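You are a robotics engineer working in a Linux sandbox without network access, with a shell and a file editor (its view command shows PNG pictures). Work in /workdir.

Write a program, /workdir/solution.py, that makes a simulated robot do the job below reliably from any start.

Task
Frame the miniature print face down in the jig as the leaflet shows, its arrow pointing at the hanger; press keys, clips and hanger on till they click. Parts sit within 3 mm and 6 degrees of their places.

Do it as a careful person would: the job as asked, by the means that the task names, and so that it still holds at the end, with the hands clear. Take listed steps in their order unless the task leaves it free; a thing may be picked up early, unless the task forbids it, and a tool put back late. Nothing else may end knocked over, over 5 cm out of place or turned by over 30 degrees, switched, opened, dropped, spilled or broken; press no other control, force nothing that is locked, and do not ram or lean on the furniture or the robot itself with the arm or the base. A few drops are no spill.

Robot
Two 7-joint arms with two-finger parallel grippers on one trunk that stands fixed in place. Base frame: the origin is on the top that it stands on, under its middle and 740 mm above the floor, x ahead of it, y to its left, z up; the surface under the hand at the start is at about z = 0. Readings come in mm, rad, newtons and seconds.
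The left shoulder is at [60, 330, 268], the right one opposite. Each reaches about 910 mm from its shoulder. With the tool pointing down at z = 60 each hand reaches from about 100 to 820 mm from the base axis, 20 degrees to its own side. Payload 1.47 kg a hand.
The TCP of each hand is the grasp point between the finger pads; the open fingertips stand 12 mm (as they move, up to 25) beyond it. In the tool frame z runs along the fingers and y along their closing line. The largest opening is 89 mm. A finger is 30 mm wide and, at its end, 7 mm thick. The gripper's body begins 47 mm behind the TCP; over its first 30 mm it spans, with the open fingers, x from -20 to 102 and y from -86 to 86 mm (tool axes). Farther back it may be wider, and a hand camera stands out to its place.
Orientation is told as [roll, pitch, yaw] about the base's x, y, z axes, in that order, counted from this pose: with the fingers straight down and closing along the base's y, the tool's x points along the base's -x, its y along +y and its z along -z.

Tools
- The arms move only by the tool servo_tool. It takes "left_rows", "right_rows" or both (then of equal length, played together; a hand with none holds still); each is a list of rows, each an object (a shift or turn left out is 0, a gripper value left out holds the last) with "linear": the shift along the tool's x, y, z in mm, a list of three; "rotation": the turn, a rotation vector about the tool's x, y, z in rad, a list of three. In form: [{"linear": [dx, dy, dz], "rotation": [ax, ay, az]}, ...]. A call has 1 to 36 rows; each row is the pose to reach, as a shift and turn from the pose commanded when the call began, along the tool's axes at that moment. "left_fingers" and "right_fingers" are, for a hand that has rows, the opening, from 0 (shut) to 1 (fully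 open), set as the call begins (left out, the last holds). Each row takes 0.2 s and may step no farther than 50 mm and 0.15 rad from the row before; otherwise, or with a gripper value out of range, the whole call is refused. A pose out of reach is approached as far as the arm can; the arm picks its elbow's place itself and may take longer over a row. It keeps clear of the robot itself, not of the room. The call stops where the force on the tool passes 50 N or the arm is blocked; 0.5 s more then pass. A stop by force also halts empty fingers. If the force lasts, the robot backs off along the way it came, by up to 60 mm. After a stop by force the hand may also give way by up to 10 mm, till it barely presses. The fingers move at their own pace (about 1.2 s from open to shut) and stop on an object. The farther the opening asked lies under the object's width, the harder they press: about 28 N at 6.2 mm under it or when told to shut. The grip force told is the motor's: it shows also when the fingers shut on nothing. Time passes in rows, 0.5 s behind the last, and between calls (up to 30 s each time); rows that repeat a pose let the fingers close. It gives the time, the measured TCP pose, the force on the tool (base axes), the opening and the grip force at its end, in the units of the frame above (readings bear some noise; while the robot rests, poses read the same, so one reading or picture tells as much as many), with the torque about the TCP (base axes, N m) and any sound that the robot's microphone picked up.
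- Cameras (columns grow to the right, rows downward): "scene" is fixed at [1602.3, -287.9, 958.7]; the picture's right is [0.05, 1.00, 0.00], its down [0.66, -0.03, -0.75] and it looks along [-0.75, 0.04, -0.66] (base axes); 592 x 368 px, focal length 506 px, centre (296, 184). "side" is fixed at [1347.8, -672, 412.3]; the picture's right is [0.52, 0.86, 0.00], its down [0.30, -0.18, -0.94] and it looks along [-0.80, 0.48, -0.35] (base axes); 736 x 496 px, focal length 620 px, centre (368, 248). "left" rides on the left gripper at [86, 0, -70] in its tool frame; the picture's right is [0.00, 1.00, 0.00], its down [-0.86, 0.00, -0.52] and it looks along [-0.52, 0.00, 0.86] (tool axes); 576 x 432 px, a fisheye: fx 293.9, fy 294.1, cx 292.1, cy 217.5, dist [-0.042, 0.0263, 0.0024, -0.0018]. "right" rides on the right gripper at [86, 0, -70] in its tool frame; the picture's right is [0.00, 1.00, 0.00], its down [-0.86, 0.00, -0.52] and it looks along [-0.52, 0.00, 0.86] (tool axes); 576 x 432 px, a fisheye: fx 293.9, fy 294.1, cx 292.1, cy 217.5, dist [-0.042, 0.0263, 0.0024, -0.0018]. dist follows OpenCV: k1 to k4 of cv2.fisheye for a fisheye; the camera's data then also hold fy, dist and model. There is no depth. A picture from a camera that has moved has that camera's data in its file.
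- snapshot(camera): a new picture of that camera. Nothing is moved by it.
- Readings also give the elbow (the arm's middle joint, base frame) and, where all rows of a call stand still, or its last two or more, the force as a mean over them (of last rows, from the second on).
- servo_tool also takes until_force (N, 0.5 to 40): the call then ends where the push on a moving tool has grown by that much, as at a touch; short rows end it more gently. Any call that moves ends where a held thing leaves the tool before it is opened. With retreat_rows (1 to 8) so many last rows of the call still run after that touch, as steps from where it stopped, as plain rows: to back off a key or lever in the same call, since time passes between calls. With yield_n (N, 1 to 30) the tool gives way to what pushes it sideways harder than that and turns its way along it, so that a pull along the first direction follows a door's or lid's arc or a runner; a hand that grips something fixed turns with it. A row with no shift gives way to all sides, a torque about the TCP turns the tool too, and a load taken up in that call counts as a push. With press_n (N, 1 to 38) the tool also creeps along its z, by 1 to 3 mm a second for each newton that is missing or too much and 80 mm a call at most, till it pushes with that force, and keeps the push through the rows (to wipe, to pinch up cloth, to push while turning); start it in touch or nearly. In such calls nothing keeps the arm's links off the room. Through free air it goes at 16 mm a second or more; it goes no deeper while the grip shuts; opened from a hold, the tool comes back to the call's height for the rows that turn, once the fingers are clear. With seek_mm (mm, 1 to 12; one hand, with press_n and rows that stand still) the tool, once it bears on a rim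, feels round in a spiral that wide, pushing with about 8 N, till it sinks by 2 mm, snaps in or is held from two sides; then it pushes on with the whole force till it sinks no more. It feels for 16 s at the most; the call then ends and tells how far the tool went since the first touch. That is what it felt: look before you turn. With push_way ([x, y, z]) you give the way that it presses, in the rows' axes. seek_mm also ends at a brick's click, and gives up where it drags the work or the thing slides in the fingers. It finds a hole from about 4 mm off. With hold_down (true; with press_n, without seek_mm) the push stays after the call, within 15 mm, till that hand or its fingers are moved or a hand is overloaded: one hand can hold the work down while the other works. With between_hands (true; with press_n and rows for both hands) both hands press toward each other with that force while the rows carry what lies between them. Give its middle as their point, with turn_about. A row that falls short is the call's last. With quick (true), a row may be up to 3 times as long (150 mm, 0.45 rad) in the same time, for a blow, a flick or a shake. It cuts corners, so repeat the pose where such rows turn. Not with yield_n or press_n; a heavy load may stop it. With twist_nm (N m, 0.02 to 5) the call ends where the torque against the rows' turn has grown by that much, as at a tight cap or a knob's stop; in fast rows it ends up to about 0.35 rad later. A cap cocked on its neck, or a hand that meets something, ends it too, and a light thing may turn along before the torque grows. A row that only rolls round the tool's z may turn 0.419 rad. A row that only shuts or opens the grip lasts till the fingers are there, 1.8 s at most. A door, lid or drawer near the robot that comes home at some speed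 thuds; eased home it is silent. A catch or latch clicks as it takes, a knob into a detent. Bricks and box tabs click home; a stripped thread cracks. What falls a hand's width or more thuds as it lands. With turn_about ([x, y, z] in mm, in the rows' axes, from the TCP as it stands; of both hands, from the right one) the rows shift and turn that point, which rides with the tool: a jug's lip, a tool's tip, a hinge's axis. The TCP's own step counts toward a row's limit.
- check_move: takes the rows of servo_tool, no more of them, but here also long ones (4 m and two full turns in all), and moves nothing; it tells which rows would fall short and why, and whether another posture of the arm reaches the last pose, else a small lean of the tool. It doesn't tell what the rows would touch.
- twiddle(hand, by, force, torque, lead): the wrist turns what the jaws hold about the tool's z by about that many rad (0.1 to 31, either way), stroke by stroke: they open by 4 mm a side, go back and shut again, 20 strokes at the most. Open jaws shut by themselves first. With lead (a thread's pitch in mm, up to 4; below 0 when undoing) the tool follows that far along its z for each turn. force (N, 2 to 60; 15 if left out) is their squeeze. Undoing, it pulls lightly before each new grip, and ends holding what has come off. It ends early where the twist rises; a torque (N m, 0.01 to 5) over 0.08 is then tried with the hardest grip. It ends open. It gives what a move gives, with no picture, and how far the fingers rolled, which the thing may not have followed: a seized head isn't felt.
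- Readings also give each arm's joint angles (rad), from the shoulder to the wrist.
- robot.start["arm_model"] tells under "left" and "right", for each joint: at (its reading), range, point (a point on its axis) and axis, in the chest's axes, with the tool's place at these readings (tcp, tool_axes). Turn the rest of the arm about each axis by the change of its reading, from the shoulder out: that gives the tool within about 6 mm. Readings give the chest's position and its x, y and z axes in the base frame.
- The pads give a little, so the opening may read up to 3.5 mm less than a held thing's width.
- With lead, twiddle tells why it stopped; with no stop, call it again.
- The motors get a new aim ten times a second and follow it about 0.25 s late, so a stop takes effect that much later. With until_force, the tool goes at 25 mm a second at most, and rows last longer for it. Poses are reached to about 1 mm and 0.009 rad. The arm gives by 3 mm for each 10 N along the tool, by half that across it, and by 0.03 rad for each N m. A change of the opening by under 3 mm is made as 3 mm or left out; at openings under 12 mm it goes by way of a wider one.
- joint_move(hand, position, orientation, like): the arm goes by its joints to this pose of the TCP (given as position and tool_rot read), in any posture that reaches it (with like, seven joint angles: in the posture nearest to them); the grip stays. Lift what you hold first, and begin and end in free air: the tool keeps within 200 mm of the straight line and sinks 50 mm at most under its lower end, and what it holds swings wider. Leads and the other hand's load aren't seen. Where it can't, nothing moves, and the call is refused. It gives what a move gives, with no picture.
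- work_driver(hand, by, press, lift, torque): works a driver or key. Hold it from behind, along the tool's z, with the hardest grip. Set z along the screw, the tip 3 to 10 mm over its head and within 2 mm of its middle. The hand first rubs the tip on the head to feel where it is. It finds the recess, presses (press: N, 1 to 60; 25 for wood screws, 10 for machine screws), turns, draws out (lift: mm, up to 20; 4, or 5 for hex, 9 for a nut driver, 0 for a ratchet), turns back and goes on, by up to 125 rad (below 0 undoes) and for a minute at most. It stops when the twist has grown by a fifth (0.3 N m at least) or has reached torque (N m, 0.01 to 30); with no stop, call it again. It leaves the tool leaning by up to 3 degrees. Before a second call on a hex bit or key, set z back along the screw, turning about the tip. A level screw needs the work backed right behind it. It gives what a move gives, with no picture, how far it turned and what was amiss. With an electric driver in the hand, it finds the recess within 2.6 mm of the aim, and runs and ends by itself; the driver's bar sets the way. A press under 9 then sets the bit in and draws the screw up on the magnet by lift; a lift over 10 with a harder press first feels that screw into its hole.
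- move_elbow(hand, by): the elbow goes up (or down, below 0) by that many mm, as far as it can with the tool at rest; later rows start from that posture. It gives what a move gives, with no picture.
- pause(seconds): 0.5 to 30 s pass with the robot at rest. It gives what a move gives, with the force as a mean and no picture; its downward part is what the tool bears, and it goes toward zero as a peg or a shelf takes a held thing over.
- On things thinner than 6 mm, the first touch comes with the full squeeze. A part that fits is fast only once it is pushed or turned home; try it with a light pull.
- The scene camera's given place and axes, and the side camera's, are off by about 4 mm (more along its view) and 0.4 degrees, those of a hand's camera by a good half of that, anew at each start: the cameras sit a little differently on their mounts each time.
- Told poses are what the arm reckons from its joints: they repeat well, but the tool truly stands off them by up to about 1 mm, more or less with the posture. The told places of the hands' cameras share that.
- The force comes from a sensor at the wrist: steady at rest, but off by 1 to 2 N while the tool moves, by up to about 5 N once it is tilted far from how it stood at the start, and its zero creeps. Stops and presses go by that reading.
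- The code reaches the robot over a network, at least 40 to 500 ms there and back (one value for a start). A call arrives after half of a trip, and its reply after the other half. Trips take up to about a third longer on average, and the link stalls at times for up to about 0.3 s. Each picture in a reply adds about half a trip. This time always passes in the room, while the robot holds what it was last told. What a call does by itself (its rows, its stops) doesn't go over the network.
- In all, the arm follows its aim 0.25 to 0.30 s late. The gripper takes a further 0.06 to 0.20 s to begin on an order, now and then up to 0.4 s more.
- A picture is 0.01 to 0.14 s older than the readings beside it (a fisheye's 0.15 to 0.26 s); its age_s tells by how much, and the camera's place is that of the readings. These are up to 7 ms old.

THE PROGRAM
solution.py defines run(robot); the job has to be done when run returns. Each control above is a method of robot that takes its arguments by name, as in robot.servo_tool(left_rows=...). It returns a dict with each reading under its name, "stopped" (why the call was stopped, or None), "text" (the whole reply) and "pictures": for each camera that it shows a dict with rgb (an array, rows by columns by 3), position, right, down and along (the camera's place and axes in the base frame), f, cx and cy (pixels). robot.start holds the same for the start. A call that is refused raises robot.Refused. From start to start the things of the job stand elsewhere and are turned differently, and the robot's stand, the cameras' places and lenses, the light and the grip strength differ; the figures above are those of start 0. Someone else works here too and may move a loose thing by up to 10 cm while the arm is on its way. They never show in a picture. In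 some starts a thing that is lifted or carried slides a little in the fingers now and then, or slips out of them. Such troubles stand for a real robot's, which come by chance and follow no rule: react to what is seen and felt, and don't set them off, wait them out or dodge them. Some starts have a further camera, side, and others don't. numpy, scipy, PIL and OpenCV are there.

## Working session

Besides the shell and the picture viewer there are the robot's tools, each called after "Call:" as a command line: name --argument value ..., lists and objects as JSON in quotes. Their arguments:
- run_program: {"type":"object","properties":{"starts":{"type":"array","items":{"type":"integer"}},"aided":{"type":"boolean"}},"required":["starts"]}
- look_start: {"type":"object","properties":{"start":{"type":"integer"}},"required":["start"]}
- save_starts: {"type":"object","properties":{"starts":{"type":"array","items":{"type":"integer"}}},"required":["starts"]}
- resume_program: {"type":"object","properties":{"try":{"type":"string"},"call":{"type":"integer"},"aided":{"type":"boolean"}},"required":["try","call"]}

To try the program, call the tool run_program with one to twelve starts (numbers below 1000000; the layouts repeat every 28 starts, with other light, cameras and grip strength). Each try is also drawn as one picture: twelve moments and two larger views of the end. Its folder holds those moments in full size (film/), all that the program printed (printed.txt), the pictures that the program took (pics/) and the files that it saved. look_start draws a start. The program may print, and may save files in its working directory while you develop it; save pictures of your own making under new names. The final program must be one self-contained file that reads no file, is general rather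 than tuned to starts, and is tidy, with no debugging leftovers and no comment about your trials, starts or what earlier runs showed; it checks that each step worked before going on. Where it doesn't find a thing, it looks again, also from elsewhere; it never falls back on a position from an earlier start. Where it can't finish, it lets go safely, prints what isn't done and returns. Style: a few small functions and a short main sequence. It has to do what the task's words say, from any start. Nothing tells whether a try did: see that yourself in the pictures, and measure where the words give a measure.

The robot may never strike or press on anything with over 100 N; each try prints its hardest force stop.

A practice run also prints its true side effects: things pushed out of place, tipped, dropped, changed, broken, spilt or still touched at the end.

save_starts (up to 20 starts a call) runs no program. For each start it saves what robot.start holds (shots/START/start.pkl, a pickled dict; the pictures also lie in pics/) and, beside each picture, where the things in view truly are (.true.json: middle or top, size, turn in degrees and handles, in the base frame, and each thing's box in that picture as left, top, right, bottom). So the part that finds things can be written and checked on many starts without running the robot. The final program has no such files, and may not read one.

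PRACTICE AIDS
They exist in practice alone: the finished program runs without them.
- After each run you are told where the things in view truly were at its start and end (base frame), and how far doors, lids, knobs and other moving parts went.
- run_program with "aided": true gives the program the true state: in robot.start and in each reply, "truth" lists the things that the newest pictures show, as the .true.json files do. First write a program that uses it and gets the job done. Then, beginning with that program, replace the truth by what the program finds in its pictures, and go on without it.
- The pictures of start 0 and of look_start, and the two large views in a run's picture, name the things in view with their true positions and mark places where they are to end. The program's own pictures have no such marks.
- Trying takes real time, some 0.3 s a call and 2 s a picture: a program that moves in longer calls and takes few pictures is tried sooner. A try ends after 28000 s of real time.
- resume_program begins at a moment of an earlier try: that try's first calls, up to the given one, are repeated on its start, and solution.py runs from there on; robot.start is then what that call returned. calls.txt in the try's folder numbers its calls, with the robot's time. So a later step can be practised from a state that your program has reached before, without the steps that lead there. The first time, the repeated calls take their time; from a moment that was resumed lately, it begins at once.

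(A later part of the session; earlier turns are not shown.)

```bash
head -20 /tmp/top.log; cd /workdir/runs; grep -H 'TROUBLE\|CRASH\|!!\|refused' 023*/printed.txt | grep -v "heard: snap" | cut -c1-200
```

```text
  PID USER      PR  NI    VIRT    RES    SHR S  %CPU  %MEM     TIME+ COMMAND
 4699 agent     20   0  404588 108800  54228 R  72.8   2.7   0:00.43 python3.13
 4703 agent     20   0  349404  74276  40432 R  67.9   1.8   0:00.27 python3.13
 4687 agent     20   0  507572 183324  61076 R  48.5   4.5   0:00.76 python3.13
 4700 agent     20   0   20044  16244   8772 S   4.9   0.4   0:00.04 python3.13
    1 root      10 -10   68732  16212  10196 S   0.0   0.4   0:34.02 process_a+
  PID USER      PR  NI    VIRT    RES    SHR S  %CPU  %MEM     TIME+ COMMAND
    1 root      10 -10   69732  16820  10196 S   0.0   0.4   0:34.20 process_a+
    2 root      20   0       0      0      0 S   0.0   0.0   0:00.00 kthreadd
    3 root      20   0       0      0      0 S   0.0   0.0   0:00.00 pool_work+
    4 root       0 -20       0      0      0 I   0.0   0.0   0:00.00 kworker/R+
    5 root       0 -20       0      0      0 I   0.0   0.0   0:00.00 kworker/R+
  PID USER      PR  NI    VIRT    RES    SHR S  %CPU  %MEM     TIME+ COMMAND
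 4703 agent     20   0  612640 219648  65744 R  94.2   5.4   0:07.71 python3.13
 4696 agent     20   0   19072  15352   8720 S   5.0   0.4   0:00.28 python3.13
    1 root      10 -10   69784  16880  10196 S   0.0   0.4   0:34.45 process_a+
    2 root      20   0       0      0      0 S   0.0   0.0   0:00.00 kthreadd
    3 root      20   0       0      0      0 S   0.0   0.0   0:00.00 pool_work+
  PID USER      PR  NI    VIRT    RES    SHR S  %CPU  %MEM     TIME+ COMMAND
 4687 agent     20   0  595224 202532  65628 R  99.2   5.0   0:23.42 python3.13
023_start13/printed.txt:  refused it found no way there; nothing moved [ 0.59  0.96 -0.98  1.42  0.81  0.3   0.02] [ 0.93  0.18  0.    1.96 -0.88  1.4   2.17]
023_start13/printed.txt:  refused it found no way there; nothing moved [ 0.17  0.58 -0.49  1.74  1.81  0.15 -1.59] [-0.    0.33  0.    1.98 -1.48  0.51  1.93]
023_start13/printed.txt:TROUBLE print: no print can be got at 533
023_start13/printed.txt:TROUBLE print: no print can be got at 752
023_start13/printed.txt:TROUBLE print: no print can be got at 971
023_start2/printed.txt:TROUBLE long rail: the rail doesn't go into the jig 75
023_start2/printed.txt:TROUBLE long rail: the long rail is not in the fingers 125
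023_start2/printed.txt:  refused it found no way there; nothing moved [ 0.46  1.35 -1.48  1.11  2.09  1.06 -1.07] [ 0.44  0.15  0.    2.33  0.64 -0.28 -0.48]
023_start2/printed.txt:TROUBLE backing: the backing is not in the frame 545
023_start2/printed.txt:TROUBLE backing: no backing is in sight and free 582
023_start2/printed.txt:TROUBLE backing: no backing is in sight and free 619
023_start7/printed.txt:TROUBLE long rail: the fingers met something beside the long rail 81
```

```bash
cd /workdir; ls; ls dev runs | head -120; wc -l dev/p[0-9]_*.py
```

```text
dev
pics
runs
shots
solution.py
start0
dev:
coarse.pkl
data.py
e_clip.py
e_jm.py
e_steps.py
exp_head.py
fingers0.py
fit0.py
head.py
kin0.py
lib.py
mk.sh
mkexp.py
p1_geom.py
p2_view.py
p3_find.py
p4_arm.py
p5_survey.py
p6_parts.py
p7_bench.py
p8_steps.py
p9_main.py
sheet.py
sol.py
t.py
t_arm.py
t_coarse.py
t_far.py
t_find.py
t_links.py
t_rail.py
t_survey.py
x24.pkl

runs:
003_start24
004_start24
005_start24
006_start24
007_start24
008_start13
008_start19
008_start2
008_start23
008_start24
008_start27
008_start5
008_start8
009_start13
009_start19
009_start24
010_start24
011_start24
012_start13
013_start13
014_start24
015_start13
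015_start24
016_start13
017_start13
018_start13
018_start24
019_start24
020_start24
021_start24
022_start24
023_start13
023_start2
023_start7
  182 dev/p1_geom.py
  143 dev/p2_view.py
   91 dev/p3_find.py
  186 dev/p4_arm.py
   34 dev/p5_survey.py
  213 dev/p6_parts.py
  278 dev/p7_bench.py
  240 dev/p8_steps.py
   35 dev/p9_main.py
 1402 total
```

```bash
cd /workdir/dev; cat p1_geom.py p2_view.py p3_find.py
```

```text
"""Frames a miniature print face down in the jig, step by step as the leaflet shows.

Lengths are mm. A pose is a 4 x 4 matrix in the base frame. A part's frame lies in the middle of
its underside with x along it. A hand's frame lies at the TCP, x toward its camera, z toward the wrist.
"""
from dataclasses import dataclass
from itertools import product

import cv2
import numpy as np
from scipy.ndimage import gaussian_filter1d
from scipy.spatial import cKDTree
from scipy.spatial.transform import Rotation
from scipy.stats import qmc

BOARD_Z = 9.0
BOARD_HALF, BOARD_SHIFT = (172.0, 378.0), 16.0
PLATE_H, RAIL_H, LIP_H = 14.0, 18.0, 4.0
LEAFLET_SIZE, LEAFLET_LEAN = (420.0, 310.0), np.radians(30)
FULL_OPEN = 89.0


class Trouble(Exception):
    """A step didn't work out."""


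# ---------------------------------------------------------------- poses

def pose(x=0.0, y=0.0, z=0.0, yaw=0.0, pitch=0.0, roll=0.0):
    return frame((x, y, z), Rotation.from_euler("xyz", [roll, pitch, yaw]).as_matrix())


def frame(position, axes):
    result = np.eye(4)
    result[:3, :3], result[:3, 3] = axes, position
    return result


def step(six):
    """Pose from a shift and a rotation vector."""
    return frame(six[:3], cv2.Rodrigues(np.array(six[3:], float))[0])


def six_of(place):
    return np.r_[place[:3, 3], Rotation.from_matrix(place[:3, :3]).as_rotvec()]


def apply(place, points):
    return np.asarray(points, float) @ place[:3, :3].T + place[:3, 3]


def between(first, second, share):
    return first @ step(share * six_of(inv(first) @ second))


def raised(place, by):
    return pose(z=by) @ place


def yaw_of(place):
    return np.arctan2(place[1, 0], place[0, 0])


def tilt_of(place):
    return np.arccos(np.clip(place[2, 2], -1, 1))


def apart(first, second):
    return np.hypot(*(first[:2, 3] - second[:2, 3]))


def wrap(angle, period=2 * np.pi):
    return (angle + period / 2) % period - period / 2


inv = np.linalg.inv


# ---------------------------------------------------------------- shapes

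def box(half_x, half_y, x=0.0, y=0.0):
    return np.array([(1, 1), (-1, 1), (-1, -1), (1, -1)]) * (half_x, half_y) + (x, y)


def disc(radius, x=0.0, y=0.0):
    angles = np.arange(20) * np.pi / 10
    return radius * np.c_[np.cos(angles), np.sin(angles)] + (x, y)


class Shape:
    """A solid made of upright prisms (outline, bottom, top), less any holes right through it."""
    CELL = 0.2

    def __init__(self, prisms, holes=(), period=2 * np.pi, spacing=2.0, skip=lambda points: np.zeros(len(points), bool)):
        self.period = period
        self.prisms = [(self._anticlockwise(outline), low, high) for outline, low, high in prisms]
        self.holes = [(self._anticlockwise(outline)[::-1], low, high) for outline, low, high in holes]
        corners = np.vstack([outline for outline, _, _ in self.prisms])
        self.low, self.high = corners.min(0) - 1, corners.max(0) + 1
        self.height = max(high for _, _, high in self.prisms)
        self.radius = np.hypot(*corners.T).max()
        self._rasterise()
        edges = np.vstack([self._edges(*prism, spacing) for prism in self.prisms + self.holes])
        buried = self.contains(edges[:, :3] + 0.6 * (edges[:, 6:9] + edges[:, 9:]))
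        self.edges = edges[~buried & ~skip(edges[:, :3])]

    @staticmethod
    def _anticlockwise(outline):
        outline = np.array(outline, float)
        return outline if cv2.contourArea(outline.astype(np.float32), True) > 0 else outline[::-1]

    def _rasterise(self):
        size = tuple(((self.high - self.low) / self.CELL).astype(int)[::-1])
        self.under, self.top = np.full(size, np.inf, np.float32), np.full(size, -np.inf, np.float32)
        for outline, low, high in self.prisms:
            mask = np.zeros(size, np.uint8)
            for polygon, value in [(outline, 1)] + [(hole[0], 0) for hole in self.holes]:
                cv2.fillPoly(mask, [np.round((polygon - self.low) / self.CELL).astype(np.int32)], value)
            inside = cv2.erode(mask, np.ones((3, 3), np.uint8)) > 0
            self.under[inside] = np.minimum(self.under[inside], low)
            self.top[inside] = np.maximum(self.top[inside], high)

    @staticmethod
    def _edges(outline, low, high, spacing):
        """Rows of point, direction and the normals of the two faces that meet there."""
        sides = np.roll(outline, -1, 0) - outline
        lengths = np.hypot(*sides.T)
        along = np.c_[sides / lengths[:, None], np.zeros(len(sides))]
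        out = np.cross(along, (0, 0, 1))
        shares = lambda length: (np.arange(max(1, int(length / spacing))) + 1) / (max(1, int(length / spacing)) + 1)
        rows = []
        for k, corner in enumerate(outline):
            for share, (z, up) in product(shares(lengths[k]), ((low, -1), (high, 1))):
                rows.append(np.r_[corner + share * sides[k], z, along[k], out[k], 0, 0, up])
            for share in shares(high - low) if high - low > 3 else ():
                rows.append(np.r_[corner, low + share * (high - low), 0, 0, 1, out[k - 1], out[k]])
        return np.array(rows)

    def span(self, points):
        """Underside and top of the solid over each point."""
        cells = np.round((points[..., :2] - self.low) / self.CELL).astype(int)
        col, row = (np.clip(cells[..., k], 0, self.top.shape[1 - k] - 1) for k in (0, 1))
        return self.under[row, col], self.top[row, col]

    def contains(self, points):
        under, top = self.span(points)
        return (points[..., 2] > under - 0.01) & (points[..., 2] < top - 0.1)

    def hides(self, points, eye):
        """Which points (own frame) the solid hides from an eye above it."""
        rays = (eye - points) / np.maximum(eye[2] - points[:, 2:], 1)
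        start = np.maximum(points[:, 2:] + 0.4, min(low for _, low, _ in self.prisms))
        heights = start + np.linspace(0, 1, 40) ** 1.5 * np.maximum(self.height - start, 0)
        return self.contains(points[:, None] + (heights - points[:, 2:])[..., None] * rays[:, None]).any(1)

    def seen_edges(self, eye):
        points, _, first, second = np.split(self.edges, 4, axis=1)
        facing = [((eye - points) * normal).sum(1) > 0 for normal in (first, second)]
        upright = self.edges[:, 5] == 1
        edges = self.edges[np.where(upright, facing[0] ^ facing[1], facing[0] | facing[1])]
        return edges[~self.hides(edges[:, :3], eye)]


def rail_shape(half):
    """A mitred rail: pin in the middle, half a key pocket in each end, the lip on the +y side."""
    pocket = apply(pose(half - 14.9, -0.1, yaw=-3 * np.pi / 4),
                   [(0, 3.5, 0), (9.6, 6.25, 0), (9.6, -6.25, 0), (0, -3.5, 0)])[:, :2]
    end = np.vstack([(half, -15), pocket, (half - 30, 15)])
    lip = [(half - 30, 15), (half - 35, 20), (35 - half, 20), (30 - half, 15)]
    return Shape([(np.vstack([end, end[::-1] * (-1, 1)]), 0, RAIL_H), (lip, 0, LIP_H), (disc(2.2), RAIL_H, RAIL_H + 6)],
                 skip=lambda points: np.hypot(*points[:, :2].T) < 3)


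def tip_depth(opening):
    """How far the fingertips stand beyond the TCP."""
    return np.interp(opening, [0, 12, 20, 30, 45, 55, 70, 89], [25.0, 25.3, 25.4, 25.2, 23.9, 22.2, 18.9, 12.4])


CORNERS = [(np.array([(91.4, 24.4), (91.4, 58.8), (50.5, 58.8), (50.5, 74.1), (106.7, 74.1), (106.7, 24.4)]) * signs,
            PLATE_H, PLATE_H + 8) for signs in product((1, -1), repeat=2)]
JIG_CORNERS = Shape(CORNERS, period=np.pi)
JIG = Shape([(box(106.7, 74.1), 0, PLATE_H)] + CORNERS, spacing=3, skip=lambda points: points[:, 2] < PLATE_H)


# ---------------------------------------------------------------- pictures

CAMERA_IN_HAND = frame((85.7, 0, 70.4), np.c_[(0, -1, 0), (-0.8559, 0, 0.5171), (-0.5171, 0, -0.8559)])


def camera_place(picture):
    axes = np.c_[picture["right"], picture["down"], picture["along"]]
    return frame(picture["position"], Rotation.from_matrix(axes).as_matrix())


class View:
    """A picture and where it was taken from. A hand's picture also tells where the hand stood."""

    def __init__(self, picture, mount=CAMERA_IN_HAND, opening=None, offset=(0, 0, 0)):
        self.rgb = np.asarray(picture["rgb"], np.float32)
        self.lens = picture
        self.place = camera_place(picture)
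        self.hand = inv(pose(*offset)) @ self.place @ inv(CAMERA_IN_HAND)
        self.free = np.zeros(self.rgb.shape[:2], np.uint8)
        self.free[4:-4, 4:-4] = 1
        if opening is not None:
            self.place = self.hand @ mount
            self._mask_hand(opening)

    def _mask_hand(self, opening):
        rows, cols = np.indices(self.free.shape)
        self.free[(np.hypot(cols - self.lens["cx"], rows - self.lens["cy"]) > 1.06 * self.lens["f"])] = 0
        tip, gap = -tip_depth(opening), opening / 2
        blocks = [((-15, 15), (gap - 0.7, gap + 7.7), (tip - 0.7, tip + 38)),
                  ((-9, 9), (gap, gap + 14), (tip + 12, tip + 45)),
                  ((-18, 18), (gap, gap + 21), (tip + 32, 60)),
                  ((-15, 18), (gap + 15, 90), (tip + 40, 70)),
                  ((-20, 21), (-1, 50), (46, 70))]
        for (xs, ys, zs), side in product(blocks, (1, -1)):
            corners = np.array(list(product(xs, np.linspace(*ys, 4) * side, zs)))
            outline = cv2.convexHull(np.round(self.project(apply(self.hand, corners))).astype(np.int32))
            cv2.fillConvexPoly(self.free, outline, 0)

    def project(self, points):
        x, y, z = np.moveaxis(apply(inv(self.place), points), -1, 0)
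        lens = self.lens
        if lens.get("model") == "fisheye":
            radius = np.hypot(x, y) + 1e-9
            angle = np.minimum(np.arctan2(radius, z), 1.5)
            scale = angle * np.polyval(np.r_[np.asarray(lens["dist"])[::-1], 1], angle ** 2) / radius
        else:
            scale = 1 / np.maximum(z, 1e-3)
        return np.stack([lens["cx"] + lens["f"] * x * scale, lens["cy"] + lens.get("fy", lens["f"]) * y * scale], -1)

    def sees(self, points):
        return read(self.free, self.project(points), cv2.INTER_NEAREST) > 0


def read(image, pixels, method=cv2.INTER_LINEAR):
    flat = np.clip(pixels, -99, 9999).astype(np.float32)
    flat = flat if flat.ndim == 3 else flat.reshape(-1, 1, 2)
    if not flat.size:
        return np.zeros(pixels.shape[:-1] + image.shape[2:])
    return cv2.remap(image, flat, None, method).reshape(pixels.shape[:-1] + image.shape[2:])


# ---------------------------------------------------------------- fitting shapes to edges

SUBSTEP = 0.5
CLEAR_EDGE = 6.0
TRIALS = 2 * qmc.Halton(6, scramble=False).random(3000) - 1


def edge_profiles(view, shape, place, others, reach):
    """Edge strength across each visible model edge, and how a small move of the shape shifts that edge."""
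    edges = shape.seen_edges(apply(inv(place), view.place[:3, 3]))
    points = apply(place, edges[:, :3])
    shown = view.sees(points)
    for other, where in others:
        shown &= ~other.hides(apply(inv(where), points), apply(inv(where), view.place[:3, 3]))
    edges, pixels = edges[shown], view.project(points[shown])
    along = view.project(apply(place, edges[:, :3] + 0.1 * edges[:, 3:6])) - pixels
    along /= np.linalg.norm(along, axis=1, keepdims=True) + 1e-9
    across = along[:, ::-1] * (1, -1)
    moves = np.diag([0.1] * 3 + [0.001] * 3)
    slopes = np.stack([((view.project(apply(place @ step(move), edges[:, :3])) - pixels) * across).sum(1) / move.sum()
                       for move in moves], 1)
    count = int(reach / SUBSTEP) + 4
    lines = pixels[:, None] + (np.arange(-count, count + 1) * SUBSTEP)[:, None] * across[:, None]
    colours = sum(read(view.rgb, lines + k * along[:, None], cv2.INTER_CUBIC) for k in (-1, 0, 1)) / 3
    strength = np.linalg.norm(gaussian_filter1d(colours, 0.6 / SUBSTEP, axis=1, order=1), axis=2) / SUBSTEP
    return strength * read(view.free, lines, cv2.INTER_NEAREST), slopes


def nearest_edges(strength, reach):
    """Offset in pixels of the likeliest edge in each profile, and its weight."""
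    offsets = (np.arange(strength.shape[1]) - strength.shape[1] // 2) * SUBSTEP
    left, middle, right = strength[:, :-2], strength[:, 1:-1], strength[:, 2:]
    peaks = (middle > left) & (middle >= right) & (np.minimum(left, right) > 0) & (abs(offsets[1:-1]) <= reach)
    merit = peaks * np.minimum(middle, 4 * CLEAR_EDGE) * np.exp(-(offsets[1:-1] / reach) ** 2)
    best = (np.arange(len(strength)), merit.argmax(1))
    bend = np.minimum(left[best] - 2 * middle[best] + right[best], -1e-6)
    found = offsets[best[1] + 1] + SUBSTEP * (left[best] - right[best]) / (2 * bend)
    return found * peaks[best], peaks[best] * np.clip(middle[best] / CLEAR_EDGE - 0.7, 0, 1)


def robust_solve(slopes, offsets, weights, reach, sigma, so_far=0.0):
    """The change that best explains the edge offsets, stray edges counting little, within a prior of sigma."""
    change = np.zeros(slopes.shape[1])
    for _ in range(4):
        trust = weights / (1 + ((offsets - slopes @ change) / (reach / 3)) ** 2)
        weighted = slopes.T * trust * min(1.0, 60 / max(weights.sum(), 1)) / 0.5 ** 2
        change = np.linalg.solve(weighted @ slopes + np.diag(sigma ** -2.0), weighted @ offsets - so_far / sigma ** 2)
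    return change


@dataclass
class Fit:
    place: np.ndarray
    support: float = 0.0
    count: int = 0


def fit(views, shape, guess, spread, others=()):
    """Moves the shape onto the edges in the views. spread: how far off the guess may be, per axis and turn."""
    spread = np.maximum(spread, 1e-5)

    def profiles(place, reach):
        found = [edge_profiles(view, shape, place, others, reach) for view in views]
        return np.vstack([strength for strength, _ in found]), np.vstack([slopes for _, slopes in found])

    strength, slopes = profiles(guess, 16)
    if len(strength) < 8:
        return Fit(guess)
    trials = np.vstack([np.zeros(6), TRIALS]) * spread
    columns = np.clip(np.round(trials @ slopes.T / SUBSTEP) + strength.shape[1] // 2, 0, strength.shape[1] - 1)
    softened = gaussian_filter1d(np.sqrt(np.minimum(strength, 5 * CLEAR_EDGE)), 1.0, axis=1)
    scores = softened[np.arange(len(strength)), columns.astype(int)].mean(1) - 0.02 * ((trials / spread) ** 2).sum(1)
    move = trials[scores.argmax()]
    for reach in (3.0, 2.0, 1.5, 1.5):
        strength, slopes = profiles(guess @ step(move), reach)
        offsets, weights = nearest_edges(strength, reach)
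        change = robust_solve(slopes, offsets, weights, reach, spread / 2, move)
        move = move + change
    agree = weights * (abs(offsets - slopes @ change) < 0.9)
    return Fit(guess @ step(move), agree.sum() / max(len(agree), 1), len(agree))


# ---------------------------------------------------------------- searching top views

def ground(origin, half, z, cell):
    """Grid of points at height z around origin, rows along its y."""
    x, y = np.meshgrid(*(np.arange(-int(size / cell), int(size / cell) + 1) * cell for size in half))
    return apply(origin, np.dstack([x, y, np.full(x.shape, z - origin[2, 3])]))


def top_view(views, images, points):
    """Mean of the images over the points, near and steep views counting most, and where any view sees."""
    total, weights = 0, 0
    for view, image in zip(views, images):
        rays = view.place[:3, 3] - points
        weight = view.sees(points) * (rays[..., 2] * view.lens["f"] / (rays ** 2).sum(-1)) ** 2
        total, weights = total + weight * read(image, view.project(points)), weights + weight
    return (total / np.maximum(weights, 1e-9)).astype(np.float32), weights > 0


def pattern(shape, yaw, cell, rim):
    """Filter that rewards the shape's footprint and punishes a rim around it."""
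    size = shape.radius + rim + cell
    inside = np.isfinite(shape.span(ground(pose(yaw=-yaw), (size, size), 0, cell))[1])
    around = (cv2.distanceTransform(np.uint8(~inside), cv2.DIST_L2, 3) * cell <= rim) & ~inside
    return np.float32(inside / inside.sum() - around / around.sum())


def matches(evidence, points, shape, rim, count):
    """The best matches of the shape's footprint in a top view, as (score, pose)."""
    across = points[0, 1] - points[0, 0]
    cell, base = np.linalg.norm(across), np.arctan2(across[1], across[0])
    best, turns = np.full(evidence.shape, -1, np.float32), np.zeros(evidence.shape)
    for yaw in np.arange(0, shape.period, min(0.26, 2.5 * cell / shape.radius)):
        score = cv2.filter2D(evidence, -1, pattern(shape, yaw, cell, rim), borderType=cv2.BORDER_CONSTANT)
        turns[score > best] = yaw
        best = np.maximum(best, score)
    found = []
    for _ in range(count):
        row, col = np.unravel_index(best.argmax(), best.shape)
        found.append((float(best[row, col]), pose(*points[row, col, :2], yaw=base + turns[row, col])))
        cv2.circle(best, (int(col), int(row)), int(0.6 * shape.radius / cell), -1, -1)
    return found


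def ramp(value, low, high):
    return np.clip((value - low) / (high - low), 0, 1)


def find_jig(views):
    """The jig, from its four green corners, with x pointing away from the robot."""
    logs = [np.log(cv2.GaussianBlur(view.rgb, (0, 0), 0.7) + 10) for view in views]
    green = [ramp(log[..., 1] - log[..., 0], 0.05, 0.25) for log in logs]
    points = ground(pose(500, -200), (400, 500), BOARD_Z + JIG.height, 3.0)
    score, place = matches(top_view(views, green, points)[0], points, JIG_CORNERS, 15, 1)[0]
    if score < 0.25:
        raise Trouble("the jig is not in sight")
    return fit(views, JIG, pose(*place[:2, 3], BOARD_Z, wrap(yaw_of(place), np.pi)), (9, 9, 0, 0, 0, 0.06)).place


def leaflet_points(along, up):
    """Points of the leaflet in its own frame: origin in the middle of its foot, x toward the reader."""
    along, up = np.broadcast_arrays(along, up)
    return np.stack([-up * np.sin(LEAFLET_LEAN), along, up * np.cos(LEAFLET_LEAN)], -1)


def find_leaflet(views, jig):
    """The leaflet that leans behind the board, from its four edges."""
    share = np.linspace(0.03, 0.97, 20)
    half, height = LEAFLET_SIZE[0] / 2, LEAFLET_SIZE[1]
    points = np.vstack([leaflet_points(half * (2 * share - 1), up) for up in (0, height)]
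                       + [leaflet_points(along, height * share) for along in (-half, half)])
    ways = np.repeat([leaflet_points(1.0, 0.0), leaflet_points(0.0, 1.0)], 40, axis=0)
    middle = apply(jig, (-200, 0, -BOARD_Z))
    shifts = ground(pose(yaw=yaw_of(jig)), (80, 160), 0, 5.0).reshape(-1, 1, 3)
    places = [pose(*middle, yaw_of(jig) + turn) for turn in np.arange(-0.4, 0.4, 0.025)]
    table = np.zeros((len(places), len(shifts)))
    for view in views:
        blur = 4.5 * view.lens["f"] / np.linalg.norm(view.place[:3, 3] - middle)
        soft = cv2.GaussianBlur(view.rgb, (0, 0), blur) * blur / 8
        slopes = [cv2.Sobel(soft, -1, *order) * view.free[..., None] for order in ((1, 0), (0, 1))]
        for scores, place in zip(table, places):
            way = view.project(apply(place, points + ways)) - view.project(apply(place, points))
            way /= np.linalg.norm(way, axis=1, keepdims=True) + 1e-9
            pixels = view.project(apply(place, points) + shifts)
            by_col, by_row = (read(slope, pixels) for slope in slopes)
            across = np.linalg.norm(by_col * way[:, 1:] - by_row * way[:, :1], axis=2)
            along = np.linalg.norm(by_col * way[:, :1] + by_row * way[:, 1:], axis=2)
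            scores += np.clip(across - 2 * along, 0, 8).mean(1)
    turn, shift = np.unravel_index(table.argmax(), table.shape)
    return pose(*shifts[shift, 0]) @ places[turn]
```

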